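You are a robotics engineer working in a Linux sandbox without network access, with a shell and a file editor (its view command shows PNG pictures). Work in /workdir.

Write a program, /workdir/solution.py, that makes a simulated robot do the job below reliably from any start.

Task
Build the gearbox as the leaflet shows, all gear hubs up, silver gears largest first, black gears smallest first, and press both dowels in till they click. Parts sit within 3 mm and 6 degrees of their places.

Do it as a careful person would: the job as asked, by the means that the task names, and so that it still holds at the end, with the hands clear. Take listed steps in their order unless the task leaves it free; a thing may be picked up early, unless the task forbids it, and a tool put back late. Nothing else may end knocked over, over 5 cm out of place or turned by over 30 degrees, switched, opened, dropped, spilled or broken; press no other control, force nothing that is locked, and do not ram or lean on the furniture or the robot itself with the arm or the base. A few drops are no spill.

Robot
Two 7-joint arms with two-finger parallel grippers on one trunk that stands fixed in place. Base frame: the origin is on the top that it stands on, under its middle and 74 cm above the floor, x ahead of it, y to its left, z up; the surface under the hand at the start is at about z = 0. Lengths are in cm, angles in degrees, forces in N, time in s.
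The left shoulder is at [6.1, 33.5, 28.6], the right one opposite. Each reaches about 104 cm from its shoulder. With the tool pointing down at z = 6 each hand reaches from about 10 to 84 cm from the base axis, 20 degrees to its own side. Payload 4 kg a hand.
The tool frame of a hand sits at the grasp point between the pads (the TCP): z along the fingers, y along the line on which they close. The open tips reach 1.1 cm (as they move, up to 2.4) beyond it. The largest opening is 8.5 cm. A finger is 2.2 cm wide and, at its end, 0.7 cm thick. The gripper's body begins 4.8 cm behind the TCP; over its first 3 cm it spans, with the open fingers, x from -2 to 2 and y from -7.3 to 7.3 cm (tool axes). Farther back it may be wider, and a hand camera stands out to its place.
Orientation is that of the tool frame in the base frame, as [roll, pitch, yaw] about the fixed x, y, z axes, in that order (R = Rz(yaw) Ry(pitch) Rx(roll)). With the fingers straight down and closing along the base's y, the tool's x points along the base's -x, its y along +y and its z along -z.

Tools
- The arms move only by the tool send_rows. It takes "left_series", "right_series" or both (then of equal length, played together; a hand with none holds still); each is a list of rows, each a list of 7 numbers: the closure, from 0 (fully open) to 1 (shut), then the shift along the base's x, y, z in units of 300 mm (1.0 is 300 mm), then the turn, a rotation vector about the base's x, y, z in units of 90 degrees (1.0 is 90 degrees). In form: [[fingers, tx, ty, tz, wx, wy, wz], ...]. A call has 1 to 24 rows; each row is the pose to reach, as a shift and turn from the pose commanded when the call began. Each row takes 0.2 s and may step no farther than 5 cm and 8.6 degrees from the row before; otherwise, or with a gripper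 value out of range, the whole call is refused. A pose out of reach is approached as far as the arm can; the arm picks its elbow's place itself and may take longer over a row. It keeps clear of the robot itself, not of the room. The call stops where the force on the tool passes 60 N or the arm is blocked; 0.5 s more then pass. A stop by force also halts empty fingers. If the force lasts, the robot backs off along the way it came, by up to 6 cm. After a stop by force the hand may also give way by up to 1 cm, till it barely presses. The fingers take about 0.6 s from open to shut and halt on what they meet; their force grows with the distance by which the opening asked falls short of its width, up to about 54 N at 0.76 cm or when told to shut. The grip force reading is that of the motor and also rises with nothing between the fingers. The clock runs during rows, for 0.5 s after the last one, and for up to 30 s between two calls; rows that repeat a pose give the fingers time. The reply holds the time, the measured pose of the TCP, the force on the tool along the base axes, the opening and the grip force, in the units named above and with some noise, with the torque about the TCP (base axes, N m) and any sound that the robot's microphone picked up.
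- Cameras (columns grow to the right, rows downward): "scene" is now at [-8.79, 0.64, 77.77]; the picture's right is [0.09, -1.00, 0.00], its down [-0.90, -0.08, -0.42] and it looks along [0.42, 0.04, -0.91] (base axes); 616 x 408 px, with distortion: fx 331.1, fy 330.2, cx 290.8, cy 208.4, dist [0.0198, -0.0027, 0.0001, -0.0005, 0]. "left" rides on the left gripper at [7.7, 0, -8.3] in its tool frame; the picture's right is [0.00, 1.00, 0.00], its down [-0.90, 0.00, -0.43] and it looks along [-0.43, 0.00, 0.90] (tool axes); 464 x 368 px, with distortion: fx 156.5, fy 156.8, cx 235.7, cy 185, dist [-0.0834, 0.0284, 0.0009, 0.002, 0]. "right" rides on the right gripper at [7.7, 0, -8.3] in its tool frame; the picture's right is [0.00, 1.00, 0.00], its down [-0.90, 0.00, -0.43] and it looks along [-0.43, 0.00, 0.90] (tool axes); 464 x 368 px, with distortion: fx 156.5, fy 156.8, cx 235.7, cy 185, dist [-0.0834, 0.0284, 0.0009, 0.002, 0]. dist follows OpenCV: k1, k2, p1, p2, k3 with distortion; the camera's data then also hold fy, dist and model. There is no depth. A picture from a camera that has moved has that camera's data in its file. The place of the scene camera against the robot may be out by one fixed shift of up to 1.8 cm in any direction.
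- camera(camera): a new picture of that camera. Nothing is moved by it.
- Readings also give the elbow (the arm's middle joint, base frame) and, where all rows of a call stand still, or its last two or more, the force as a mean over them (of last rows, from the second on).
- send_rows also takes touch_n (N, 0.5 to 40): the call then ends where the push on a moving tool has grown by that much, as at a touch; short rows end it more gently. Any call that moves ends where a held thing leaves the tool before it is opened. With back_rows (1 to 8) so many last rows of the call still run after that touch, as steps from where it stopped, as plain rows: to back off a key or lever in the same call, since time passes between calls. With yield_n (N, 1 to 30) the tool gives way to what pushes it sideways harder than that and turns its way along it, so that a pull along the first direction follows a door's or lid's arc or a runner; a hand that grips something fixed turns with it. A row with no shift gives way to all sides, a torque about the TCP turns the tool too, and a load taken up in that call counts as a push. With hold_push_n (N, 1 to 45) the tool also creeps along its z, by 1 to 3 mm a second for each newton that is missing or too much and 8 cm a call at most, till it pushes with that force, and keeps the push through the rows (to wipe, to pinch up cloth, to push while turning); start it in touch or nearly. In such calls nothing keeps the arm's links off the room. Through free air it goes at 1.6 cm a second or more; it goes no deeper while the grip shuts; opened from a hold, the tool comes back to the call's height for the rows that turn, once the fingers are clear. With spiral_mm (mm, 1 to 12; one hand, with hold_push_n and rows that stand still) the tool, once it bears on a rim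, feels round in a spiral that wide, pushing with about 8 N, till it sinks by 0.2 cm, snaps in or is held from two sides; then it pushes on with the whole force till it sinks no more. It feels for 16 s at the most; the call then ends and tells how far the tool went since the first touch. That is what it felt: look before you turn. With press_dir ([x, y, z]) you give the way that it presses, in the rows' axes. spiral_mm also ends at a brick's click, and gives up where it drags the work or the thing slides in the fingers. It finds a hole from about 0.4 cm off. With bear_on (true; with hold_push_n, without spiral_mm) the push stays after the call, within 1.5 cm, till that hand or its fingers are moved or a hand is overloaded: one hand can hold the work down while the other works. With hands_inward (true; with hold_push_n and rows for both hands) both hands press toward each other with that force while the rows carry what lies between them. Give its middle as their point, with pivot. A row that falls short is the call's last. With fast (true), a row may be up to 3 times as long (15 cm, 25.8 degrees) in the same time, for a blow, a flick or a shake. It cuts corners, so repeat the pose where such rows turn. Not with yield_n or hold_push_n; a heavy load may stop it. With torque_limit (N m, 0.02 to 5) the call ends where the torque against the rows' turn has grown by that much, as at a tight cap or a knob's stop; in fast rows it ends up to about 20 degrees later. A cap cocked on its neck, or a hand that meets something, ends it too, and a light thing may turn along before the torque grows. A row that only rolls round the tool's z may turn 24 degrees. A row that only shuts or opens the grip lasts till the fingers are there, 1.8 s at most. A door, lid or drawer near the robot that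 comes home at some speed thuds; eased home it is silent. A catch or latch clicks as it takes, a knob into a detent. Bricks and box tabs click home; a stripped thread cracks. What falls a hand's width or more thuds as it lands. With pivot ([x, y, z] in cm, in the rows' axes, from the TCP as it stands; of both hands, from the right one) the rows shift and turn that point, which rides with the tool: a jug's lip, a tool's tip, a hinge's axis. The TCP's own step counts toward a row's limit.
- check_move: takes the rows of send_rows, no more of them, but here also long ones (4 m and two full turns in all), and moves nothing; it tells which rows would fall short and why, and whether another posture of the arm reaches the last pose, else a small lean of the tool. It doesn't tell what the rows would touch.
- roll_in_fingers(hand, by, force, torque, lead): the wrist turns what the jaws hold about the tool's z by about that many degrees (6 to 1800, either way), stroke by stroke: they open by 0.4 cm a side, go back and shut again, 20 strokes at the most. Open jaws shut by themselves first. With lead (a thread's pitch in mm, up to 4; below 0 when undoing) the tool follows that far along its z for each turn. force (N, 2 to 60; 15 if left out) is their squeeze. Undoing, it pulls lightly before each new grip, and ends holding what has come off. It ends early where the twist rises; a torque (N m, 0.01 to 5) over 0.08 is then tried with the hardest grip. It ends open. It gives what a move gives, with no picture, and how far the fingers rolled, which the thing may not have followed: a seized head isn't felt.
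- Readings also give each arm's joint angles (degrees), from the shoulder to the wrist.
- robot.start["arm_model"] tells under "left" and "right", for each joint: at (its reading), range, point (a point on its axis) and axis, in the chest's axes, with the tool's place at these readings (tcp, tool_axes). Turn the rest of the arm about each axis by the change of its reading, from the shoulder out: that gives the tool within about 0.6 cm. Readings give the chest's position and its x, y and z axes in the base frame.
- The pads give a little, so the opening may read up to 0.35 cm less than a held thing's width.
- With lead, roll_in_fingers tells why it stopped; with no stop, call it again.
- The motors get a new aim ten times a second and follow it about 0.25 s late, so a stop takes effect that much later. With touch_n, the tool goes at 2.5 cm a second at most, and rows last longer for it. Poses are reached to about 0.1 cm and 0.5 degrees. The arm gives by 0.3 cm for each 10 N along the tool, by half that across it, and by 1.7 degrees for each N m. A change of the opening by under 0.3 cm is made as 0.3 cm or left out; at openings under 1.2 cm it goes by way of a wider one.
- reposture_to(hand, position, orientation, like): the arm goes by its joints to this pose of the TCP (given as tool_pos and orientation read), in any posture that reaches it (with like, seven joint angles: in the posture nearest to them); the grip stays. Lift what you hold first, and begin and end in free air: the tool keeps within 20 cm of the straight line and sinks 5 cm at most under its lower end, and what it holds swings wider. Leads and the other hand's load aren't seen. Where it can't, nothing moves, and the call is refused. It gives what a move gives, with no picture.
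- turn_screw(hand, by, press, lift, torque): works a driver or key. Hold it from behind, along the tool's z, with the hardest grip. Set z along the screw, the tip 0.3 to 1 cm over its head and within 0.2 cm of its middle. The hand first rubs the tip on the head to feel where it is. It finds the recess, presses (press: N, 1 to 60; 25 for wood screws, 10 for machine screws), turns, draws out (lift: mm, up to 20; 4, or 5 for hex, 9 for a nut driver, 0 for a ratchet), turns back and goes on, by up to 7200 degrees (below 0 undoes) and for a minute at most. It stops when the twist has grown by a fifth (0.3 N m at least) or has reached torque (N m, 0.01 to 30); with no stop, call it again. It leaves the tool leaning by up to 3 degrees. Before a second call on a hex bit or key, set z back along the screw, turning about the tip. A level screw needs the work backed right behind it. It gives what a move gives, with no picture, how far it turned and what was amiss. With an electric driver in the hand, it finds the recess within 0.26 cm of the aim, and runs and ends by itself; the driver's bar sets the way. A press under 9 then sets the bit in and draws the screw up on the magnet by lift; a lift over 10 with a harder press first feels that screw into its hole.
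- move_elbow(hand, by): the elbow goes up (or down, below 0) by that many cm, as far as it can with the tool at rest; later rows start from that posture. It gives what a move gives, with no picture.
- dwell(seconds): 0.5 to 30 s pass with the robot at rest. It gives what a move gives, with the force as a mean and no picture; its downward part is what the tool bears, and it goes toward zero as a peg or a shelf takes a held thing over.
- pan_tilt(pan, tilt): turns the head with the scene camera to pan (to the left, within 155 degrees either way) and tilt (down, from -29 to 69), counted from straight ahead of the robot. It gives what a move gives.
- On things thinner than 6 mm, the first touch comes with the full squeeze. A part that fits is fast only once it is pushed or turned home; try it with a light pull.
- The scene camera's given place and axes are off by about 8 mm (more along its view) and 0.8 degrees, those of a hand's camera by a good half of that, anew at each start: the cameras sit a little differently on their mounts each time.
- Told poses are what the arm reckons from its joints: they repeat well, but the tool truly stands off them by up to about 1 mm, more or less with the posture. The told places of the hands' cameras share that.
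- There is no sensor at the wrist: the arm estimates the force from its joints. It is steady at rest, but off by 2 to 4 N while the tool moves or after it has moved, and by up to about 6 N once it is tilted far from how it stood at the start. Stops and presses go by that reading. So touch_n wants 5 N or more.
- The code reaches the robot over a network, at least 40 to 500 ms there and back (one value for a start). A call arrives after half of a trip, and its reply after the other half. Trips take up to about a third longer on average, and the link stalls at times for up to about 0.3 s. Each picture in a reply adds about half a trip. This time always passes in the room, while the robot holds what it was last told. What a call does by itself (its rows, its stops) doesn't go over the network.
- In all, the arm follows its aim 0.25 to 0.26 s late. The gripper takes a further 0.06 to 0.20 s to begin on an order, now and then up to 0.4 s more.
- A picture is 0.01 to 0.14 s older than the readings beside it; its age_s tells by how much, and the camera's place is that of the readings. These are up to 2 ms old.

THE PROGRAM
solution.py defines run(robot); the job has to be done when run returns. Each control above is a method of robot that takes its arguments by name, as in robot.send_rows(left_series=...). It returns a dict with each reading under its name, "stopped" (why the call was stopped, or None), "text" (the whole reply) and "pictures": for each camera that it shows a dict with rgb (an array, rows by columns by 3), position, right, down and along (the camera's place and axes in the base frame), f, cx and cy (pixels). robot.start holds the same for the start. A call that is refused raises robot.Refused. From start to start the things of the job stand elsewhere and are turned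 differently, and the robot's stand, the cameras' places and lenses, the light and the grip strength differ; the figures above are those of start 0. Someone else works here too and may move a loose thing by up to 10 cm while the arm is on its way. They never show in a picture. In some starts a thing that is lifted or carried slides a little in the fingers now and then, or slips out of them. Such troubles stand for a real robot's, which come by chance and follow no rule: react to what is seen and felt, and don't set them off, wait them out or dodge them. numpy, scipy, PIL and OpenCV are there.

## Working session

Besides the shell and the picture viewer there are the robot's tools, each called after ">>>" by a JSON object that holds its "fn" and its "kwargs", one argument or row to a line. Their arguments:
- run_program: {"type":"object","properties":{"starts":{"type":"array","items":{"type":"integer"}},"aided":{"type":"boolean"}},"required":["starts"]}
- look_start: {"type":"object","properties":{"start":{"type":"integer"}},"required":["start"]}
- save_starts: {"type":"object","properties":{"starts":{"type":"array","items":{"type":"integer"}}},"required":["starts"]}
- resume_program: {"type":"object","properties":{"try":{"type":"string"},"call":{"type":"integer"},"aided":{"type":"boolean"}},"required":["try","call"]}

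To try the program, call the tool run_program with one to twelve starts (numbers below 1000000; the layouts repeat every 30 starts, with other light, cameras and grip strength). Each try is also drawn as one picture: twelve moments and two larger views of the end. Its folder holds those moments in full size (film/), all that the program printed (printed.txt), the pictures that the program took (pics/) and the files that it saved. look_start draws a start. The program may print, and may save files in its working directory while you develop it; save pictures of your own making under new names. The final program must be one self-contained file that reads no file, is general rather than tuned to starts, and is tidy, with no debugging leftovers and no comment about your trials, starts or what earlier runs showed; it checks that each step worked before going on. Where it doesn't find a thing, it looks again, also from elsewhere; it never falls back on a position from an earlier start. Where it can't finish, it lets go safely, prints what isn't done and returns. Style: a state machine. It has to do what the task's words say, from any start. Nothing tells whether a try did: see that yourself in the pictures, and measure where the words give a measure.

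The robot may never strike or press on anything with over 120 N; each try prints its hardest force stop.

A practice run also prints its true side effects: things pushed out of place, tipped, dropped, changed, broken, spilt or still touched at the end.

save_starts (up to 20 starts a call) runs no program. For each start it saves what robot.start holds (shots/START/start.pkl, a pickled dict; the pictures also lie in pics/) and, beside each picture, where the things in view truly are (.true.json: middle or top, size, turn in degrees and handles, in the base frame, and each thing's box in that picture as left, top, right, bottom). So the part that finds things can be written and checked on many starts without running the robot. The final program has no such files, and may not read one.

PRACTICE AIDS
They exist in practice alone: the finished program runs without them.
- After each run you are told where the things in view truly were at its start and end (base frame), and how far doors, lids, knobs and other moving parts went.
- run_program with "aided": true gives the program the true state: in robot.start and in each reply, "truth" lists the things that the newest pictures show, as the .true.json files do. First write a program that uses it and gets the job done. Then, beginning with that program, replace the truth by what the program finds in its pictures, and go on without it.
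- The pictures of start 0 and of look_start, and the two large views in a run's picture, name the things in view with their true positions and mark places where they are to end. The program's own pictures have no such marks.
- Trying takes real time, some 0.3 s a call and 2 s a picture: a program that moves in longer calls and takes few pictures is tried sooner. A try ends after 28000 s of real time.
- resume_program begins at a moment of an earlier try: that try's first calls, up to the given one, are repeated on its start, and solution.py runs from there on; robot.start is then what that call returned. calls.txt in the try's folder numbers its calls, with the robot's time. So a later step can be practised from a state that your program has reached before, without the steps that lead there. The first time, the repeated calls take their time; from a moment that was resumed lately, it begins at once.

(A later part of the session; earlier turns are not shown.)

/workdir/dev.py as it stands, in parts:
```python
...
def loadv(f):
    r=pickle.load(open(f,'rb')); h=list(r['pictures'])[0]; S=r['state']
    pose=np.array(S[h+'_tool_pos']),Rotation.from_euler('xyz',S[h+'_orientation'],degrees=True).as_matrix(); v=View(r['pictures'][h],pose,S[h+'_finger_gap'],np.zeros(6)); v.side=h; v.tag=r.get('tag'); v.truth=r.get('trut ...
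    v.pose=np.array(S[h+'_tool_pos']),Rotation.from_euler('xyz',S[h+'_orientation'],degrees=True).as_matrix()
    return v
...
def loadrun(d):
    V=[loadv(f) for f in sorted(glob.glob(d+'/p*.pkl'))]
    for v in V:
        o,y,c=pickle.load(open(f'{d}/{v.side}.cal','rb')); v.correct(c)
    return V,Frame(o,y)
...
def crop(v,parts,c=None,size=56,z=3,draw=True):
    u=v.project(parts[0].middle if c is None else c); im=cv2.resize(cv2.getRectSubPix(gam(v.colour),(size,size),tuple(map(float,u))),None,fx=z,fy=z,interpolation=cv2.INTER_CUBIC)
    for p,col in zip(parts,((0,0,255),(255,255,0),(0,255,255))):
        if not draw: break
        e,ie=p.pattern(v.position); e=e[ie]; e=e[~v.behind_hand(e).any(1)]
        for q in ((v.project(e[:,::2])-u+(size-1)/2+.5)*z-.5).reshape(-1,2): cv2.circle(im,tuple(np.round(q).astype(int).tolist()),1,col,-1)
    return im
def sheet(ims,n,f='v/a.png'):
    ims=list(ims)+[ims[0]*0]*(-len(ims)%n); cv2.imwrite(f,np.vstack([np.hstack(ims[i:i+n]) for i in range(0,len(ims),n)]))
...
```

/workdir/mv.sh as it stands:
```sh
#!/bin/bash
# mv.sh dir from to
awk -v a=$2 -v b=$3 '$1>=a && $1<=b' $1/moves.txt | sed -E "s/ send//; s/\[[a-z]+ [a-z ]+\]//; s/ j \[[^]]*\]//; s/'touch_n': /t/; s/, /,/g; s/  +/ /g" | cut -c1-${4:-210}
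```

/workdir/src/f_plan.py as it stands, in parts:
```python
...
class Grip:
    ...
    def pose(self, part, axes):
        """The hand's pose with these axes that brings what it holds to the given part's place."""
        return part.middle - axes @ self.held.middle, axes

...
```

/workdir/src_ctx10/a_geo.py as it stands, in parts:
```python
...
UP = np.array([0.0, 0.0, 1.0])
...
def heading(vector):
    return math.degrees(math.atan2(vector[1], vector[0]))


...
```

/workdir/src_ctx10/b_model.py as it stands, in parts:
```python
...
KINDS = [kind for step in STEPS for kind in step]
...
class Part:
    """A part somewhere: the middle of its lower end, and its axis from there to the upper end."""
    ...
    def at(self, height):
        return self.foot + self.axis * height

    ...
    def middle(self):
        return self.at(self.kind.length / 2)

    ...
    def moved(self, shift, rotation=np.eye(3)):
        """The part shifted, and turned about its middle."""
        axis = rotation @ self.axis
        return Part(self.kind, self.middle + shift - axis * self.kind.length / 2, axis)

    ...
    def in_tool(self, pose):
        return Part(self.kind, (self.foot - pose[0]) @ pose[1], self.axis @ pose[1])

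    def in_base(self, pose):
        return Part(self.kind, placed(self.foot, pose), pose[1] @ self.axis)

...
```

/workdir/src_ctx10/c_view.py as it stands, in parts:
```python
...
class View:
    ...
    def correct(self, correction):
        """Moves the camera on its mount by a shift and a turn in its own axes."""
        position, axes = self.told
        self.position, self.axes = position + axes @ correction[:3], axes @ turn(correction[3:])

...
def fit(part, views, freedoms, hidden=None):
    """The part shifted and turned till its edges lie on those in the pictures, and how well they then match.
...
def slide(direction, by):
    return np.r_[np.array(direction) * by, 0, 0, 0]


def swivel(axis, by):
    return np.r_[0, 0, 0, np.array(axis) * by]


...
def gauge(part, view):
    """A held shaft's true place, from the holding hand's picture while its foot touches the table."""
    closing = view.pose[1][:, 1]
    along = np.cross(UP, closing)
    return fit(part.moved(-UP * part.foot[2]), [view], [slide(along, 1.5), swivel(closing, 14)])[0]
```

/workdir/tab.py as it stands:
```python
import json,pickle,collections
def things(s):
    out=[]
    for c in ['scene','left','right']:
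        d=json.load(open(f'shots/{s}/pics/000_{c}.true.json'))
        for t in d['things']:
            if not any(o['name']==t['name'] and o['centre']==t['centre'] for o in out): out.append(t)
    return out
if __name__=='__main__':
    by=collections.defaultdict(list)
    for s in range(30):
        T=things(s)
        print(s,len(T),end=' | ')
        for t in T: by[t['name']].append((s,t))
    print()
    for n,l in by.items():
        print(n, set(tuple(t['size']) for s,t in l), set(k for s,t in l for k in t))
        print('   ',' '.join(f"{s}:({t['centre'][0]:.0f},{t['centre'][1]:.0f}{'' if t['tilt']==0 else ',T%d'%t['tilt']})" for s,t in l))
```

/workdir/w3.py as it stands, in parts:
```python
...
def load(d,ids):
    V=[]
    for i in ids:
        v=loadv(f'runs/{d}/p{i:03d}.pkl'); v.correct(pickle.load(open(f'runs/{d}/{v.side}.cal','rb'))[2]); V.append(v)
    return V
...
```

>>> {"fn": "run_program", "kwargs": {
  "starts": [236,222,193,100],
  "aided": true
}}

```text
start 236: the program ran to its end; ended at 1188 s after 497 calls; force stops 0; side effects: none; picture: runs/056_start236/film.png
truly, at the start (base frame, cm): black mainshaft middle [42.9, -21.0, 6.7], turned -76.0 degrees; silver layshaft middle [44.1, -25.9, 6.0], turned -76.0 degrees; short kick spindle middle [37.8, -9.8, 4.6], turned 148.0 degrees; largest silver gear middle [53.8, 38.1, 0.8], turned 134.0 degrees; large silver gear middle [46.5, 14.4, 0.8], turned -100.0 degrees; medium silver gear middle [44.5, 27.1, 0.8], turned 15.0 degrees; small silver gear middle [22.0, 0.9, 0.8], turned -138.0 degrees; small black gear middle [10.3, 1.5, 0.8], turned -152.0 degrees; medium black gear middle [34.4, 38.9, 0.8], turned 89.0 degrees; large black gear middle [21.9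, 32.8, 0.8], turned 100.0 degrees; kick pinion middle [26.3, -31.0, 0.8], turned -96.0 degrees; kick ratchet middle [45.4, -2.3, 0.5], turned -134.0 degrees; sealed bearing middle [19.9, -9.0, 0.5], turned 111.0 degrees; sealed bearing middle [10.4, -10.1, 0.5], turned 165.0 degrees; hollow dowel middle [23.5, -6.6, 0.6], turned 16.0 degrees; hollow dowel middle [47.0, -43.4, 0.6], turned -28.0 degrees
truly, at the end (base frame, cm): black mainshaft middle [33.5, 1.4, 8.3], turned -1.0 degrees; silver layshaft middle [33.5, -2.8, 7.6], turned -16.0 degrees; short kick spindle middle [31.9, -7.3, 6.0], turned -152.0 degrees; largest silver gear middle [53.8, 38.1, 0.8], turned 134.0 degrees; large silver gear middle [46.5, 14.4, 0.8], turned -100.0 degrees; medium silver gear middle [44.5, 27.1, 0.8], turned 15.0 degrees; small silver gear middle [22.0, 0.9, 0.8], turned -138.0 degrees; small black gear middle [10.3, 1.5, 0.8], turned -152.0 degrees; medium black gear middle [34.4, 38.9, 0.8], turned 89.0 degrees; large black gear middle [21.9, 32.8, 0.8], turned 100.0 degrees; kick pinion middle [-5.3, 30.7, 0.8], turned 121.0 degrees; kick ratchet middle [45.4, -2.3, 0.5], turned -134.0 degrees; sealed bearing middle [19.9, -9.0, 0.5], turned 111.0 degrees; sealed bearing middle [10.4, -10.1, 0.5], turned 165.0 degrees; hollow dowel middle [23.5, -6.6, 0.6], turned 16.0 degrees; hollow dowel middle [47.0, -43.4, 0.6], turned -28.0 degrees
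INSERT short kick spindle: it slipped out of the fingers
PRESS kick pinion: it is felt 3.16 cm above its place
PRESS kick pinion: it is felt 3.17 cm above its place
PRESS kick pinion: it is not on its seat
SET_ASIDE kick pinion: it slipped out of the fingers
PRESS kick pinion: it is felt 1.61 cm above its place
PRESS kick pinion: it is felt 1.60 cm above its place
PRESS kick pinion: it is not on its seat
Not fitted: kick pinion (kick), largest silver gear (lay), kick ratchet (kick), small black gear (main), large silver gear (lay), medium black gear (main), medium silver gear (lay), large black gear (main), small silver gear (lay), sealed bearing (main), sealed bearing (lay), hollow dowel (near boss), hollow dowel (far boss)
time 1188.3 calls 497 pics 125 cpu 823 MB 839

start 222: the program ran to its end; ended at 513 s after 240 calls; force stops 0; side effects: none; picture: runs/056_start222/film.png
truly, at the start (base frame, cm): black mainshaft middle [40.1, -16.2, 6.7], turned -83.0 degrees; silver layshaft middle [40.7, -21.2, 6.0], turned -83.0 degrees; short kick spindle middle [10.3, -18.6, 3.8], turned -136.0 degrees; largest silver gear middle [27.9, 30.8, 0.8], turned 161.0 degrees; large silver gear middle [42.3, 9.4, 0.8], turned -9.0 degrees; medium silver gear middle [11.4, 17.7, 0.8], turned -20.0 degrees; small silver gear middle [42.8, 16.3, 0.8], turned 128.0 degrees; small black gear middle [39.7, 0.7, 0.8], turned -38.0 degrees; medium black gear middle [39.6, 49.5, 0.8], turned -96.0 degrees; large black gear middle [52.3, 34.6, 0.8], turned 132.0 degrees; kick pinion middle [17.1, 1.5, 0.8], turned -148.0 degrees; kick ratchet middle [28.3, -15.4, 0.5], turned -119.0 degrees; sealed bearing middle [28.8, -23.9, 0.5], turned -124.0 degrees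; sealed bearing middle [20.4, -38.9, 0.5], turned -179.0 degrees; hollow dowel middle [15.1, -28.5, 0.6], turned 79.0 degrees; hollow dowel middle [19.8, -30.8, 0.6], turned 103.0 degrees
truly, at the end (base frame, cm): black mainshaft middle [14.1, 9.9, 6.0], turned 22.0 degrees; silver layshaft middle [28.5, 2.2, 7.6], turned -83.0 degrees; short kick spindle middle [26.9, -2.3, 6.1], turned -165.0 degrees; largest silver gear middle [27.9, 30.8, 0.8], turned 161.0 degrees; large silver gear middle [43.5, 10.5, 0.8], turned -7.0 degrees; medium silver gear middle [11.4, 17.7, 0.8], turned -20.0 degrees; small silver gear middle [42.8, 16.3, 0.8], turned 128.0 degrees; small black gear middle [39.6, -0.2, 0.8], turned -38.0 degrees; medium black gear middle [39.6, 49.5, 0.8], turned -96.0 degrees; large black gear middle [52.3, 34.6, 0.8], turned 132.0 degrees; kick pinion middle [17.1, 1.5, 0.8], turned -148.0 degrees; kick ratchet middle [28.3, -15.4, 0.5], turned -119.0 degrees; sealed bearing middle [28.8, -23.9, 0.5], turned -124.0 degrees; sealed bearing middle [20.4, -38.9, 0.5], turned -179.0 degrees; hollow dowel middle [15.1, -28.5, 0.6], turned 79.0 degrees; hollow dowel middle [19.8, -30.8, 0.6], turned 103.0 degrees
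INSERT black mainshaft: it slipped out of the fingers
INSERT black mainshaft: it goes in by 0.68 cm only
INSERT black mainshaft: it goes in by 0.63 cm only
INSERT black mainshaft: it goes in by 0.68 cm only
Not fitted: black mainshaft (main), kick pinion (kick), largest silver gear (lay), kick ratchet (kick), small black gear (main), large silver gear (lay), medium black gear (main), medium silver gear (lay), large black gear (main), small silver gear (lay), sealed bearing (main), sealed bearing (lay), hollow dowel (near boss), hollow dowel (far boss)
time 512.6 calls 240 pics 74 cpu 75 MB 768

start 193: the program ran to its end; ended at 1614 s after 696 calls; force stops 0; side effects: none; picture: runs/056_start193/film.png
truly, at the start (base frame, cm): black mainshaft middle [38.5, -25.0, 6.7], turned -90.0 degrees; silver layshaft middle [38.5, -30.0, 6.0], turned -90.0 degrees; short kick spindle middle [18.1, -33.8, 3.8], turned 88.0 degrees; largest silver gear middle [22.4, 32.9, 0.8], turned 72.0 degrees; large silver gear middle [0.3, 10.2, 0.8], turned -118.0 degrees; medium silver gear middle [42.1, -1.4, 0.8], turned -126.0 degrees; small silver gear middle [8.5, 8.6, 0.8], turned 32.0 degrees; small black gear middle [27.5, 21.2, 0.8], turned -135.0 degrees; medium black gear middle [14.6, 31.4, 0.8], turned 106.0 degrees; large black gear middle [40.1, 24.8, 0.8], turned 176.0 degrees; kick pinion middle [16.7, -26.2, 0.8], turned -175.0 degrees; kick ratchet middle [32.7, -32.5, 0.5], turned -92.0 degrees; sealed bearing middle [16.4, -15.7, 0.5], turned 141.0 degrees; sealed bearing middle [12.8, -3.1, 0.5], turned 101.0 degrees; hollow dowel middle [43.3, -26.9, 0.6], turned -28.0 degrees; hollow dowel middle [37.8, -21.8, 0.6], turned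 -107.0 degrees
truly, at the end (base frame, cm): black mainshaft middle [28.5, -3.6, 8.3], turned 47.0 degrees; silver layshaft middle [28.5, -7.8, 7.6], turned -31.0 degrees; short kick spindle middle [26.9, -12.3, 6.1], turned 74.0 degrees; largest silver gear middle [28.5, -7.8, 5.3], turned -32.0 degrees; large silver gear middle [28.5, -7.8, 6.9], turned -133.0 degrees; medium silver gear middle [28.5, -7.8, 8.5], turned -66.0 degrees; small silver gear middle [28.5, -7.8, 10.1], turned 31.0 degrees; small black gear middle [28.5, -3.6, 6.9], turned -30.0 degrees; medium black gear middle [28.5, -3.6, 8.5], turned -164.0 degrees; large black gear middle [28.5, -3.6, 10.1], turned -79.0 degrees; kick pinion middle [26.9, -12.2, 5.3], turned 4.0 degrees; kick ratchet middle [26.9, -12.2, 6.6], turned -47.0 degrees; sealed bearing middle [28.5, -7.8, 11.4], turned 35.0 degrees; sealed bearing middle [28.5, -3.6, 11.4], turned 56.0 degrees; hollow dowel middle [31.2, -13.1, 6.4], turned -1.0 degrees; hollow dowel middle [23.4, 0.1, 6.4], turned 125.0 degrees
  drop black mainshaft
INSERT black mainshaft: it slipped out of the fingers
PICK kick pinion: it is not where it was seen
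  drop sealed bearing
INSERT sealed bearing: it slipped out of the fingers
The gearbox is built.
time 1614.3 calls 688 pics 144 cpu 1121 MB 797

start 100: the program ran to its end; ended at 1744 s after 562 calls; force stops 0; side effects: none; picture: runs/056_start100/film.png
truly, at the start (base frame, cm): black mainshaft middle [43.5, -8.7, 6.7], turned -94.0 degrees; silver layshaft middle [43.2, -13.7, 6.0], turned -94.0 degrees; short kick spindle middle [28.5, -23.8, 3.8], turned -103.0 degrees; largest silver gear middle [14.1, 7.1, 0.8], turned -103.0 degrees; large silver gear middle [51.7, 31.3, 0.8], turned -125.0 degrees; medium silver gear middle [13.4, 21.6, 0.8], turned 89.0 degrees; small silver gear middle [42.6, 12.1, 0.8], turned 89.0 degrees; small black gear middle [14.5, -9.5, 0.8], turned 169.0 degrees; medium black gear middle [37.0, 27.5, 0.8], turned 175.0 degrees; large black gear middle [35.4, 38.9, 0.8], turned 75.0 degrees; kick pinion middle [47.3, -34.8, 0.8], turned 106.0 degrees; kick ratchet middle [1.1, -25.6, 0.5], turned -25.0 degrees; sealed bearing middle [42.6, 6.3, 0.5], turned -8.0 degrees; sealed bearing middle [13.3, -24.7, 0.5], turned 102.0 degrees; hollow dowel middle [31.1, -37.6, 0.6], turned -125.0 degrees; hollow dowel middle [42.2, -4.9, 0.6], turned -59.0 degrees
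truly, at the end (base frame, cm): black mainshaft middle [28.5, 1.4, 8.3], turned -94.0 degrees; silver layshaft middle [28.5, -2.8, 7.6], turned -85.0 degrees; short kick spindle middle [26.9, -7.3, 6.1], turned -88.0 degrees; largest silver gear middle [14.1, 7.1, 0.8], turned -103.0 degrees; large silver gear middle [51.7, 31.3, 0.8], turned -125.0 degrees; medium silver gear middle [13.4, 21.6, 0.8], turned 89.0 degrees; small silver gear middle [42.6, 12.1, 0.8], turned 89.0 degrees; small black gear middle [14.5, -9.5, 0.8], turned 169.0 degrees; medium black gear middle [37.0, 27.5, 0.8], turned 175.0 degrees; large black gear middle [35.4, 38.9, 0.8], turned 75.0 degrees; kick pinion middle [47.3, -34.8, 0.8], turned 106.0 degrees; kick ratchet middle [1.1, -25.6, 0.5], turned -25.0 degrees; sealed bearing middle [42.6, 6.3, 0.5], turned -8.0 degrees; sealed bearing middle [13.3, -24.7, 0.5], turned 102.0 degrees; hollow dowel middle [31.1, -37.6, 0.6], turned -125.0 degrees; hollow dowel middle [42.2, -4.9, 0.6], turned -59.0 degrees
  drop silver layshaft
INSERT silver layshaft: it slipped out of the fingers
ROLL silver layshaft: the fingertips do not bear on it
ROLL silver layshaft: the fingertips do not bear on it
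ROLL silver layshaft: the fingertips do not bear on it
Not fitted: silver layshaft (lay), kick pinion (kick), largest silver gear (lay), kick ratchet (kick), small black gear (main), large silver gear (lay), medium black gear (main), medium silver gear (lay), large black gear (main), small silver gear (lay), sealed bearing (main), sealed bearing (lay), hollow dowel (near boss), hollow dowel (far boss)
time 1743.8 calls 558 pics 194 cpu 4271 MB 921
```

```bash
cd /workdir; ./mv.sh runs/056_start236 90 200 200 | grep -v "tour\|look_around" | cut -c1-190 | head -70
```

```text
90 NOTE verify short kick spindle [37.8 -9.9 4.31] [-0.01 0.02 1. ] -> (array([37.78,-9.73, 4.6 ]),array([0.,0.,1.])) [-0.43 -0.45]
91 221.2 pick r [37.83,-9.9,12.1] [-180,0,120] F [1.2,-1.4,0.4] gap 2.59 
92 223.3 pick.travel r move [37.82,-9.89,12.11] [-180,0,120] F [2.2,-0.4,1.3] gap 2.59 ['right hand out of reach,approached as far as the arm can: row 1']
93 225.7 pick.travel r [37.85,-9.78,12.44] [-180,0,120] F [1.6,-0.6,0.7] gap 2.59 
94 PIC 38 pick
94 NOTE confirm short kick spindle [37.78 -9.73 4.6 ] -> (array([-0.05, 0.03, 0. ]),array([0.,0.,1.]))
95 227.5 pick r [37.76,-9.76,11.9] [-180,0,120] F [0.9,-1.0,1.1] gap 2.59 
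96 229.9 pick r {t8} [37.75,-9.71,9.2] [-180,0,120] F [0.0,-0.8,1.1] gap 2.59 
97 231.9 pick.take_hold r [37.76,-9.71,9.22] [-180,0,120] F [0.2,-0.6,1.1] gap 1.21 
98 233.9 insert.travel r [37.88,-9.68,16.0] [-180,0,118] F [1.6,-0.2,-0.5] gap 0.0 foot 7.63 ['stopped in row 4 (right hand): the held thing left the tool']
99 235.5 recover r [37.87,-9.69,15.99] [-180,0,118] F [1.7,0.0,-0.3] gap 2.59 
150 NOTE found 15
150 NOTE suspects short kick spindle 3 [(array([ 4.1 ,-5.43, 7.89]),-0.37)]
158 NOTE verify short kick spindle [37.59 -8.24 7.89] [ 0.18 -0.01 -0.98] -> (array([37.87,-9.48, 6.09]),array([ 0.04,-0.15,-0.99])) [ 0.74 -0.07]
167 NOTE verify short kick spindle [38.16 -9.43 4.6 ] [ 0. 0. -1.] -> (array([38.11,-9.46, 4.6 ]),array([ 0., 0.,-1.])) [-0.4 -0.41]
168 433.1 pick r [38.14,-9.45,12.45] [-180,0,120] F [0.3,-2.5,-0.4] gap 2.59 
169 438.6 pick.travel r [39.31,-10.13,12.59] [180,34,-30] F [0.9,0.9,-0.9] gap 2.59 
170 440.4 pick.travel r [39.31,-10.14,12.59] [180,34,-30] F [0.1,0.2,-1.0] gap 2.59 
171 PIC 67 pick
171 NOTE confirm short kick spindle [38.11 -9.46 4.6 ] -> (array([ 0.21,-0.07, 0. ]),array([ 0., 0.,-1.]))
172 442.2 pick r [39.45,-10.25,12.11] [180,34,-30] F [0.5,0.0,0.1] gap 2.59 
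173 444.7 pick r {t8} [39.54,-10.23,8.79] [180,34,-30] F [1.0,0.1,0.2] gap 2.59 
174 446.5 pick.take_hold r [39.54,-10.24,8.81] [180,34,-30] F [0.9,0.0,0.4] gap 1.21 
175 452.5 set_aside.travel r [30.25,19.13,15.65] [180,-24,111] F [0.6,-0.7,-0.1] gap 1.21 foot 14.24 
176 456.2 set_aside.travel r [17.71,17.01,5.33] [180,-46,165] F [1.3,1.7,-1.3] gap 1.21 foot 3.89 
177 458.6 set_aside r {t8} [17.75,16.98,2.5] [180,-46,165] F [0.9,0.2,2.1] gap 1.21 foot 1.06 ['stopped in row 2 (right hand)']
178 460.2 set_aside r [17.75,16.98,2.49] [180,-46,165] F [0.6,0.6,0.7] gap 2.56 
179 461.5 set_aside r [17.69,16.96,5.86] [180,-46,165] F [1.0,-1.0,-1.6] gap 2.56 
180 463.0 pick r [17.69,16.96,5.83] [180,-46,165] F [1.0,-0.9,-1.5] gap 2.88 
181 466.3 pick.travel r move [17.75,16.98,5.87] [180,-46,165] F [2.2,-0.1,0.0] gap 2.88 ['right hand out of reach,approached as far as the arm can: row 1']
182 472.0 pick.travel r [35.96,-29.09,19.92] [180,-21,53] F [0.2,1.0,2.2] gap 2.88 
183 477.6 pick.travel r [31.08,-56.06,19.99] [180,0,-34] F [0.2,-1.9,-0.8] gap 2.88 
184 483.2 pick.travel r [32.75,-7.03,20.0] [180,8,-21] F [1.4,-1.5,0.8] gap 2.88 
185 487.6 pick.travel r [14.35,17.84,6.35] [180,12,-15] F [1.4,-2.5,-1.1] gap 2.88 
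186 PIC 68 pick
186 NOTE confirm short kick spindle [13.97 17.99 0.91] -> (array([0.17,1. ,0. ]),array([-0.94, 0.33,-0.09]))
187 489.5 pick r [14.47,18.88,5.78] [180,12,-20] F [1.0,-2.4,0.3] gap 2.88 
188 492.0 pick r {t8} [14.5,18.85,2.71] [180,12,-20] F [0.4,-0.2,0.7] gap 2.88 
189 493.7 pick.take_hold r [14.5,18.87,2.74] [-180,12,-20] F [0.6,0.3,0.7] gap 1.44 
190 497.3 hand_over l [30.03,57.97,32.02] [-180,0,35] F [-0.4,1.5,1.1] gap 4.25 
191 502.9 hand_over.travel r [21.9,-9.61,18.39] [-1,74,119] F [-0.3,0.7,-1.9] gap 1.44 foot 15.15 
192 PIC 69 hand_over.has_slid
193 509.2 hand_over.travel l [31.0,11.58,26.36] [180,0,-104] F [-0.2,-0.6,-0.3] gap 4.25 
194 512.6 hand_over.travel l [20.99,-8.03,33.58] [-180,0,-150] F [-0.1,0.5,0.1] gap 4.25 
195 513.8 hand_over r [21.91,-9.58,18.48] [-1,74,119] F [0.4,1.4,-1.6] gap 1.44 foot 15.24 
196 515.3 hand_over l [20.96,-8.03,26.02] [180,0,-150] F [-1.6,0.1,0.4] gap 4.25 
197 517.5 hand_over l {t8} [20.96,-8.03,23.55] [180,0,-150] F [0.4,0.6,1.6] gap 4.25 
198 519.2 hand_over.take_hold l [21.02,-8.12,23.64] [180,0,-150] F [0.8,-3.1,0.7] gap 1.24 
199 521.0 hand_over r [21.92,-9.56,18.42] [-1,74,119] F [-0.6,0.2,0.6] gap 3.56 
200 522.5 hand_over r [25.05,-14.92,16.54] [-1,74,119] F [0.1,1.3,-0.5] gap 3.56 
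```

```bash
cd /workdir && ./mv.sh runs/056_start222 104 240 200 | grep -v "tour\|look_around" | cut -c1-170 | head -84
```

```text
104 213.5 pick r {t8} [40.75,-21.13,12.04] [-180,0,0] F [2.5,-0.2,0.8] gap 2.59 
105 215.1 pick.take_hold r [40.76,-21.13,12.05] [-180,0,0] F [2.5,-0.2,1.0] gap 1.22 
106 219.9 insert.travel r [40.09,2.22,17.97] [-180,0,0] F [1.8,-0.3,-2.1] gap 1.22 foot 6.60 
107 PIC 38 insert.has_slid
108 222.9 insert.travel r [28.51,2.28,16.96] [-180,0,0] F [0.9,-0.2,-0.3] gap 1.22 foot 5.59 
109 225.3 insert r {t8} [28.51,2.24,13.65] [-180,0,0] F [0.6,-0.4,0.7] gap 1.22 foot 2.28 ['stopped in row 2 (right hand)']
110 226.6 insert r [28.51,2.24,13.64] [-180,0,0] F [0.6,-0.2,0.6] gap 2.59 
111 227.8 insert r [28.54,2.25,18.63] [-180,0,0] F [1.2,0.6,0.8] gap 2.56 
112 229.4 pick r [28.53,2.25,18.59] [-180,0,0] F [1.3,0.5,0.9] gap 2.56 
113 232.8 pick.travel r [40.11,-16.16,16.72] [-180,0,-15] F [1.1,-0.4,0.6] gap 2.59 
114 PIC 39 pick
114 NOTE confirm black mainshaft [ 40.11 -16.14 6.65] -> (array([-0.07, 0.02, 0. ]),array([0.,0.,1.]))
115 234.0 pick r [40.04,-16.18,16.17] [-180,0,-15] F [2.1,-1.3,0.9] gap 2.56 
116 236.0 pick r {t8} [40.08,-16.11,13.44] [-180,0,-15] F [1.8,-1.0,0.1] gap 2.56 
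117 237.6 pick.take_hold r [40.08,-16.11,13.45] [-180,0,-15] F [1.8,-1.3,0.2] gap 1.22 
118 241.8 insert.travel r [39.98,6.49,19.41] [-180,0,60] F [0.5,-1.5,-1.7] gap 1.22 foot 6.64 
119 PIC 40 insert.has_slid
120 243.8 insert.travel r [28.67,6.42,19.47] [-180,-1,60] F [2.0,-0.8,1.2] gap 0.0 foot 6.70 ['stopped in row 7 (right hand): the held thing left the tool']
121 245.2 recover r [28.65,6.46,19.45] [-180,-1,60] F [2.0,-0.1,0.6] gap 2.59 
172 NOTE found 14
181 NOTE verify black mainshaft [43.54 4.04 1.11] [ 0.95 0.3 -0.09] -> (array([43.51, 4.07, 1.11]),array([ 0.95, 0.29,-0.09])) [-0.54 -0.13 -0.53 -0.19]
182 381.9 pick l [43.58,4.03,11.4] [180,0,60] F [1.2,-0.7,-0.1] gap 2.82 
183 387.2 pick.travel l [43.09,3.96,11.39] [-180,0,-96] F [1.0,-1.1,1.6] gap 2.82 
184 390.8 pick.travel l [42.95,3.87,6.82] [-180,0,-163] F [0.6,-2.5,0.9] gap 2.82 
185 PIC 66 pick
185 NOTE confirm black mainshaft [43.51 4.07 1.11] -> (array([-0.13,-0.09, 0. ]),array([ 0.95, 0.3 ,-0.09]))
186 392.4 pick l [42.81,3.83,6.32] [-180,0,-163] F [0.3,-1.0,1.3] gap 2.82 
187 394.7 pick l {t8} [42.79,3.79,3.0] [-180,0,-163] F [0.6,-1.3,-0.4] gap 2.82 
188 396.2 pick.take_hold l [42.8,3.78,3.02] [-180,0,-163] F [0.6,-1.4,0.7] gap 1.47 
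189 399.6 hand_over r [30.0,-57.99,32.02] [-180,0,-35] F [1.9,-1.3,-0.4] gap 4.22 
190 405.4 hand_over.travel l [37.73,10.53,17.8] [-180,22,-29] F [2.2,-2.2,-1.8] gap 1.47 foot 14.63 
191 410.7 hand_over.travel l [41.81,9.82,17.83] [0,88,-94] F [-3.0,5.5,-2.1] gap 1.47 foot 12.55 
192 412.5 hand_over.travel l [41.97,9.79,14.27] [-2,85,-92] F [-3.0,3.2,-3.3] gap 1.47 foot 9.07 
193 PIC 67 hand_over.has_slid
194 413.7 hand_over.travel r move [30.0,-57.99,32.02] [-180,0,-35] F [1.9,-1.2,-0.4] gap 4.22 ['right hand out of reach,approached as far as the arm can: row 1']
195 419.0 hand_over.travel r [42.96,-17.76,24.66] [180,0,-10] F [2.2,-0.1,-0.4] gap 4.22 
196 422.4 hand_over.travel r [41.95,8.07,31.83] [180,0,0] F [1.8,0.5,1.4] gap 4.22 
197 423.4 hand_over l [41.98,9.79,14.27] [-2,85,-92] F [-2.9,3.2,-3.3] gap 1.47 foot 9.07 
198 424.5 hand_over r [41.97,8.01,24.34] [180,0,0] F [0.2,0.0,-0.3] gap 4.22 
199 426.5 hand_over r {t8} [41.98,8.06,21.86] [180,0,0] F [1.8,-1.6,0.2] gap 4.22 
200 428.0 hand_over.take_hold r [41.98,8.04,21.87] [180,0,0] F [1.5,-2.3,0.7] gap 1.22 
201 429.4 hand_over l [41.99,9.73,14.25] [-2,85,-92] F [-2.4,4.3,-2.4] gap 3.55 
202 430.6 hand_over l [41.99,16.23,13.68] [-2,85,-92] F [-3.3,3.4,-1.4] gap 3.55 
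203 436.1 hand_over.park.travel l [33.83,48.19,32.58] [180,4,49] F [1.1,-0.6,-1.0] gap 3.55 
204 438.5 hand_over.park.travel l [29.98,57.95,32.04] [180,0,35] F [0.3,0.7,-0.5] gap 3.55 
205 442.1 set_aside.travel r [41.99,-8.01,14.76] [180,0,30] F [1.3,-1.2,0.5] gap 1.22 foot 1.99 
206 444.0 set_aside r {t8} [41.98,-7.98,12.63] [180,0,30] F [0.4,0.2,0.9] gap 1.22 foot -0.14 ['stopped in row 1 (right hand)']
207 PIC 68 set_aside
208 447.4 insert.travel r [40.69,7.24,19.16] [180,5,45] F [1.6,-1.2,-0.9] gap 1.22 foot 6.60 
209 PIC 69 insert.has_slid
210 450.4 insert.travel r [29.23,7.23,18.1] [180,5,45] F [0.6,0.0,0.0] gap 1.22 foot 5.54 
211 452.2 insert r {t8} [29.22,7.27,16.13] [180,5,45] F [1.2,0.1,0.3] gap 1.22 foot 3.56 ['stopped in row 1 (right hand)']
212 453.7 insert r {t22} [29.21,7.31,16.08] [180,5,45] F [1.2,-1.2,-0.8] gap 1.22 foot 3.51 ['stopped in row 2 (right hand)']
213 454.6 insert r [29.24,7.32,18.11] [180,5,45] F [2.7,0.7,0.3] gap 1.22 foot 5.54 
214 458.9 set_aside.travel r [15.02,9.86,14.57] [180,5,-15] F [2.4,-0.6,0.0] gap 1.22 foot 2.00 
215 460.8 set_aside r {t8} [15.03,9.85,12.54] [180,5,-15] F [1.1,0.4,0.1] gap 1.22 foot -0.03 ['stopped in row 1 (right hand)']
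216 PIC 70 set_aside
217 465.2 insert.travel r [17.8,7.37,19.12] [180,6,45] F [1.7,0.7,-1.0] gap 1.22 foot 6.60 
218 PIC 71 insert.has_slid
219 468.2 insert.travel r [29.3,7.38,18.07] [180,6,45] F [2.1,-2.1,0.9] gap 1.22 foot 5.55 
220 470.1 insert r {t8} [29.26,7.45,16.09] [180,6,45] F [1.1,-1.0,1.2] gap 1.22 foot 3.57 ['stopped in row 1 (right hand)']
221 471.5 insert r {t22} [29.26,7.48,16.08] [180,6,45] F [0.6,-1.2,0.0] gap 1.22 foot 3.56 ['stopped in row 1 (right hand)']
222 472.4 insert r [29.29,7.38,18.05] [180,6,45] F [1.1,-1.7,-0.5] gap 1.22 foot 5.53 
223 476.7 set_aside.travel r [15.12,9.82,14.47] [180,6,-15] F [1.7,-0.5,-1.0] gap 1.22 foot 1.96 
224 478.5 set_aside r {t8} [15.13,9.79,12.5] [180,6,-15] F [1.0,-0.6,0.6] gap 1.22 foot -0.01 ['stopped in row 1 (right hand)']
225 PIC 72 set_aside
226 483.7 insert.travel r [17.79,7.39,19.13] [180,6,45] F [2.2,-0.8,-0.8] gap 1.22 foot 6.63 
227 PIC 73 insert.has_slid
228 486.7 insert.travel r [29.3,7.46,18.09] [180,6,45] F [1.7,-0.4,1.2] gap 1.22 foot 5.59 
229 488.1 insert.travel r [29.26,7.19,18.13] [180,6,45] F [1.2,0.1,0.5] gap 1.22 foot 5.63 
230 490.0 insert r {t8} [29.21,7.26,16.02] [180,6,45] F [1.8,-1.7,-1.3] gap 1.22 foot 3.52 ['stopped in row 1 (right hand)']
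231 491.4 insert r {t22} [29.19,7.31,16.01] [180,6,45] F [1.4,-1.7,0.3] gap 1.22 foot 3.51 ['stopped in row 2 (right hand)']
232 492.3 insert r [29.18,7.35,18.01] [180,6,45] F [2.3,-0.6,0.0] gap 1.22 foot 5.51 
233 496.6 set_aside.travel r [15.02,9.8,14.46] [180,6,-15] F [1.0,0.6,0.4] gap 1.22 foot 1.96 
234 498.4 set_aside r {t8} [15.03,9.8,12.52] [180,6,-15] F [0.6,-1.3,0.7] gap 1.22 foot 0.02 ['stopped in row 1 (right hand)']
235 PIC 74 set_aside
236 500.7 set_aside r [14.36,9.98,12.48] [180,3,-15] F [1.3,-0.5,-0.7] gap 1.22 foot -0.07 
237 502.3 set_aside r [14.34,9.97,12.38] [180,3,-15] F [1.9,0.1,-0.1] gap 4.19 
238 503.2 set_aside r [14.35,9.92,15.77] [180,3,-15] F [1.9,-1.0,-0.1] gap 4.19 
239 508.9 finish.park.travel r [33.27,-37.4,20.3] [180,1,-29] F [2.1,-0.5,-1.1] gap 4.19 
240 512.6 finish.park.travel r [29.95,-58.01,31.89] [180,0,-35] F [1.6,-1.3,0.2] gap 4.19 
```

```bash
cd /workdir && cat > q3.py <<'P'
from dev import *
d='runs/056_start222'; V,case=loadrun(d); k=KINDS[2]; ims=[]
for n in (68,69,70,72,74):
    v=V[n-1]; r=pickle.load(open(v.file,'rb')); f,a,w=r['ex']['held']; held=Part(k,f,a); part=held.in_base(v.pose)
    t=[t for t in v.truth if t['name']==k.name]
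    g=gauge(part,v) if n!=69 else part
    print(n,'held',f,a,'gauged',g.in_tool(v.pose).foot,g.in_tool(v.pose).axis,'true mid in tool',t and (np.array(t[0]['centre'])-v.pose[0])@v.pose[1],'gauged mid',g.in_tool(v.pose).middle)
    ims.append(crop(v,[g],c=g.at(3),size=100,z=3,draw=False)); ims.append(crop(v,[g,part],c=g.at(3),size=100,z=3))
sheet(ims,4)
P
python q3.py
```

```text
68 held [ 0.    0.   12.77] [-0.  0. -1.] gauged [ 0.03  0.   12.61] [-0.09  0.   -1.  ] true mid in tool [-0.12  0.04  6.63] gauged mid [-0.49  0.    6.68]
69 held [ 0.03  0.   12.61] [-0.09  0.   -1.  ] gauged [ 0.03  0.   12.61] [-0.09  0.   -1.  ] true mid in tool [-0.13  0.01  6.7 ] gauged mid [-0.49  0.    6.68]
70 held [ 0.03  0.   12.61] [-0.09  0.   -1.  ] gauged [ 0.26  0.   12.56] [-0.11  0.   -0.99] true mid in tool [0.01 0.03 6.56] gauged mid [-0.41  0.    6.65]
72 held [ 0.26  0.   12.56] [-0.11  0.   -0.99] gauged [ 0.38  0.   12.53] [-0.12  0.   -0.99] true mid in tool [0.08 0.02 6.53] gauged mid [-0.33  0.    6.63]
74 held [ 0.38  0.   12.53] [-0.12  0.   -0.99] gauged [ 0.44  0.   12.54] [-0.06  0.   -1.  ] true mid in tool [0.21 0.09 6.54] gauged mid [0.1 0.  6.6]
```

View /workdir/v/a.png

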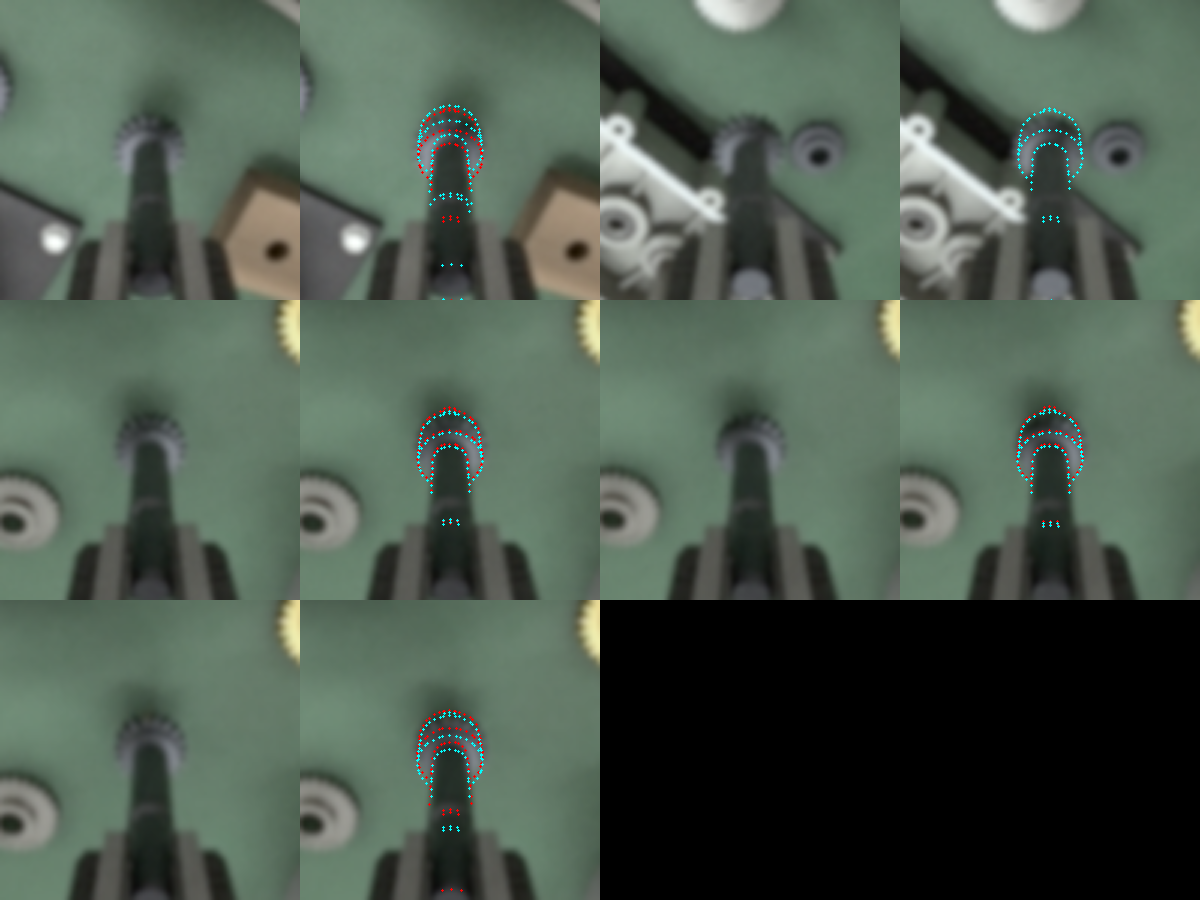

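```bash
cd /workdir && cat > q4.py <<'P'
from dev import *
def cases():
    out=[]
    for m in sorted(glob.glob('runs/*/moves.txt')):
        d=os.path.dirname(m)
        for l in open(m):
            w=l.split()
            if len(w)==4 and w[1]=='PIC' and w[3]=='set_aside':
                f=f'{d}/p{int(w[2]):03d}.pkl'
                if not os.path.exists(f): continue
                r=pickle.load(open(f,'rb'))
                if not r.get('ex') or not r['ex'].get('held'): continue
                v=loadv(f); v.correct(pickle.load(open(f'{d}/{v.side}.cal','rb'))[2]); k=next(k for k in KINDS if k.name==r['ex']['kind'][0])
                t=[t for t in v.truth if t['name']==k.name]
                if t and k.form=='shaft': out.append((d[5:]+':'+w[2],v,Part(k,*r['ex']['held'][:2]),(np.array(t[0]['centre'])-v.pose[0])@v.pose[1]))
    return out
def swung(part,view,by=14):
    closing=view.pose[1][:,1]; along=np.cross(UP,closing); part=part.moved(-UP*part.foot[2]); lever=part.kind.length/2-0.8
    f=swivel(closing,by); f[:3]=np.cross(closing,-part.axis)*lever*math.radians(by)
    return f,along,part
def variant(slack):
    def g(part,view):
        f,along,part=swung(part,view)
        return fit(part,[view],[f]+[slide(along,slack)]*(slack>0))[0]
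    return g
if __name__=='__main__':
  for name,v,held,true in cases():
    part=held.in_base(v.pose); row=[]
    for g in (lambda p,v:p,gauge,variant(0),variant(.3)):
        h=g(part,v).in_tool(v.pose); row.append('%5.2f %5.1f° f%5.2f'%(h.middle[0]-true[0],heading((-h.axis[2],-h.axis[0])),h.foot[0]))
    print('%-18s %-6s true %5.2f |'%(name,held.kind.place,true[0]),' | '.join(row))
P
python q4.py
```

```text
023_start61:29     kick   true -0.12 |  0.12   0.0° f 0.00 | -0.14   0.1° f-0.25 | -0.05  -3.3° f-0.39 | -0.14   0.2° f-0.25
030_start148:58    kick   true  0.09 | -0.09   0.0° f 0.00 | -0.07  -2.2° f-0.12 | -0.13  -0.8° f-0.09 | -0.08  -2.3° f-0.13
035_start178:64    lay    true  0.04 | -0.04   0.0° f 0.00 |  0.06  -1.3° f-0.02 | -0.01   0.5° f 0.08 |  0.07  -1.2° f 0.00
039_start170:55    kick   true  0.12 | -0.12   0.0° f 0.00 | -0.02  -3.4° f-0.12 | -0.13  -0.2° f-0.02 | -0.01  -3.1° f-0.09
039_start170:83    main   true  0.10 | -0.10   0.0° f 0.00 | -0.01  -1.4° f-0.06 | -0.09   0.1° f 0.03 | -0.01  -1.5° f-0.07
039_start187:60    lay    true -0.08 |  0.08   0.0° f-0.00 | -0.02  -2.2° f-0.31 | -0.02  -1.3° f-0.23 | -0.14   0.5° f-0.17
039_start192:65    lay    true -0.33 |  0.33   0.0° f-0.00 | -0.08  -2.5° f-0.63 | -0.01  -4.3° f-0.72 | -0.07  -2.5° f-0.62
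039_start192:67    lay    true -0.51 |  0.11  -2.5° f-0.63 |  0.03  -5.7° f-1.01 | -0.04  -4.5° f-0.96 |  0.02  -5.7° f-1.01
047_start198:36    kick   true -0.03 |  0.03   0.0° f 0.00 | -0.06  -0.8° f-0.15 | -0.04  -1.5° f-0.17 |  0.01  -2.8° f-0.20
047_start205:55    kick   true  0.07 | -0.07   0.0° f 0.00 | -0.04  -1.7° f-0.08 | -0.12  -0.9° f-0.11 | -0.04  -1.7° f-0.08
048_start225:61    lay    true -0.13 |  0.13   0.0° f 0.00 |  0.09  -0.4° f-0.08 |  0.08  -0.6° f-0.10 |  0.06  -0.6° f-0.12
049_start228:40    kick   true  0.17 | -0.17   0.0° f 0.00 | -0.03  -2.5° f-0.03 | -0.11   1.1° f 0.13 | -0.02  -2.4° f-0.01
049_start229:40    kick   true  0.43 |  0.01  12.0° f 1.23 | -0.04  10.7° f 1.09 | -0.08  12.2° f 1.15 | -0.05  10.7° f 1.09
056_start222:68    main   true -0.12 |  0.12   0.0° f 0.00 | -0.37   5.0° f 0.03 | -0.15  -2.9° f-0.57 |  0.02  -2.1° f-0.31
056_start222:70    main   true  0.01 | -0.50   5.0° f 0.03 | -0.42   6.4° f 0.26 | -0.41   6.1° f 0.23 | -0.43   6.4° f 0.25
056_start222:72    main   true  0.08 | -0.49   6.4° f 0.26 | -0.41   6.9° f 0.38 | -0.43   7.2° f 0.40 | -0.42   6.9° f 0.37
056_start222:74    main   true  0.21 | -0.54   6.9° f 0.38 | -0.11   3.3° f 0.44 | -0.44   7.9° f 0.59 | -0.48   8.6° f 0.62
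056_start236:70    kick   true -0.07 |  0.07   0.0° f-0.00 |  0.09  -1.3° f-0.06 | -0.01  -1.4° f-0.17 |  0.09  -1.3° f-0.06
```

```bash
cd /workdir && grep -E "NOTE (salvage|suspects|verify|found)" runs/056_start100/moves.txt | cut -c1-210 | head -24; cat > q5.py <<'P'
from dev import *
V,case=loadrun('runs/056_start236'); ims=[]
k=KINDS[0]
for n in (64,65,66,67):
    v=V[n-1]; t=[t for t in v.truth if t['name']==k.name]; print(n,v.tag,t and t[0]['centre'])
    ims.append(crop(v,[],c=np.array([38.2,-9.5,4.6]),size=100,z=3,draw=False))
sheet(ims,4)
P
python q5.py
```

```text
82 NOTE found 16
155 NOTE found 14
155 NOTE suspects silver layshaft 8 []
163 NOTE verify silver layshaft [ 49.12 -13.23   0.89] [-0.01  1.   -0.06] -> (array([ 49.28, -13.28,   0.88]), array([-0.02,  1.  , -0.06])) [-0.28 -0.23 -0.28 -0.23]
172 NOTE verify silver layshaft [ 49.2  -11.12   0.89] [-0.02  1.   -0.06] -> (array([ 49.2 , -11.22,   0.88]), array([-0.01, -1.  , -0.06])) [-0.25 -0.26  0.02 -0.12]
181 NOTE verify silver layshaft [ 49.14 -16.83   0.89] [-0.02  1.   -0.06] -> (array([ 49.35, -16.85,   0.88]), array([-0.05,  1.  , -0.06])) [-0.24 -0.02 -0.25  0.17]
191 NOTE verify silver layshaft [ 24.38 -10.5    4.  ] [0.44 0.43 0.79] -> (array([ 24.11, -11.4 ,   3.68]), array([0.49, 0.16, 0.86])) [0.32 0.06]
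199 NOTE salvage silver layshaft [ 4.04 -4.03  7.3 ] -> [ 2.18 -1.61  7.2 ] [-0.58  0.44  0.69] 0.04
207 NOTE verify silver layshaft [23.02 -8.92  3.71] [0.2  0.72 0.66] -> (array([22.59, -8.68,  3.08]), array([ 0.15,  0.99, -0.06])) [0.05 0.3  0.15 0.04]
265 NOTE found 14
273 NOTE verify silver layshaft [ 49.28 -13.28   0.88] [-0.02  1.   -0.06] -> (array([ 50.33, -13.25,   0.88]), array([ 0.04, -1.  , -0.06])) [-0.14 -0.14  0.63  0.73]
273 NOTE suspects silver layshaft 8 []
281 NOTE verify silver layshaft [ 50.53 -17.01   0.89] [-0.07  1.   -0.06] -> (array([ 50.54, -17.  ,   0.88]), array([-0.07,  1.  , -0.06])) [-0.28 -0.11 -0.25 -0.11]
291 NOTE verify silver layshaft [ 50.39 -11.32   0.89] [-0.   -1.   -0.06] -> (array([ 50.39, -10.9 ,   0.88]), array([ 0.  , -1.  , -0.06])) [-0.23 -0.17 -0.06 -0.13]
301 NOTE verify silver layshaft [50.29 -8.11  0.89] [-0.04  1.   -0.06] -> (array([50.42, -8.24,  0.88]), array([-0.04, -1.  , -0.06])) [-0.19 -0.22 -0.16 -0.11]
309 NOTE salvage silver layshaft [3.69 1.27 5.27] -> [2.31 0.16 5.09] [ 0.69  0.1  -0.72] 0.04
369 NOTE found 14
377 NOTE verify silver layshaft [ 50.05 -17.03   0.88] [-0.07  1.   -0.06] -> (array([ 51.09, -16.89,   0.88]), array([-0.06,  1.  , -0.06])) [-0.2   0.11  0.54  0.93]
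377 NOTE suspects silver layshaft 6 []
386 NOTE verify silver layshaft [50.81 -8.2   0.89] [-0.05  1.   -0.06] -> (array([50.9 , -7.86,  0.88]), array([-0.02, -1.  , -0.06])) [-0.23 -0.24 -0.23  0.14]
395 NOTE verify silver layshaft [50.74 -5.83  0.89] [-0.06  1.   -0.06] -> (array([50.75, -5.21,  0.88]), array([-0.05,  1.  , -0.06])) [-0.25 -0.22 -0.24 -0.11]
406 NOTE verify silver layshaft [ 50.96 -10.11   0.89] [ 0.04 -1.   -0.06] -> (array([ 50.96, -10.94,   0.88]), array([ 0.03, -1.  , -0.06])) [-0.25 -0.2  -0.16 -0.06]
418 NOTE salvage silver layshaft [4.01 3.31 4.72] -> [4.53 2.5  3.36] [-0.96 -0.13 -0.24] 0.23
474 NOTE found 14
64 search.seek.examine.look_around [38.2, -9.4, 4.6]
65 search.seek.examine.look_around [38.2, -9.4, 4.6]
66 search.seek.examine.look_around [38.2, -9.4, 4.6]
67 pick [38.2, -9.4, 4.6]
```

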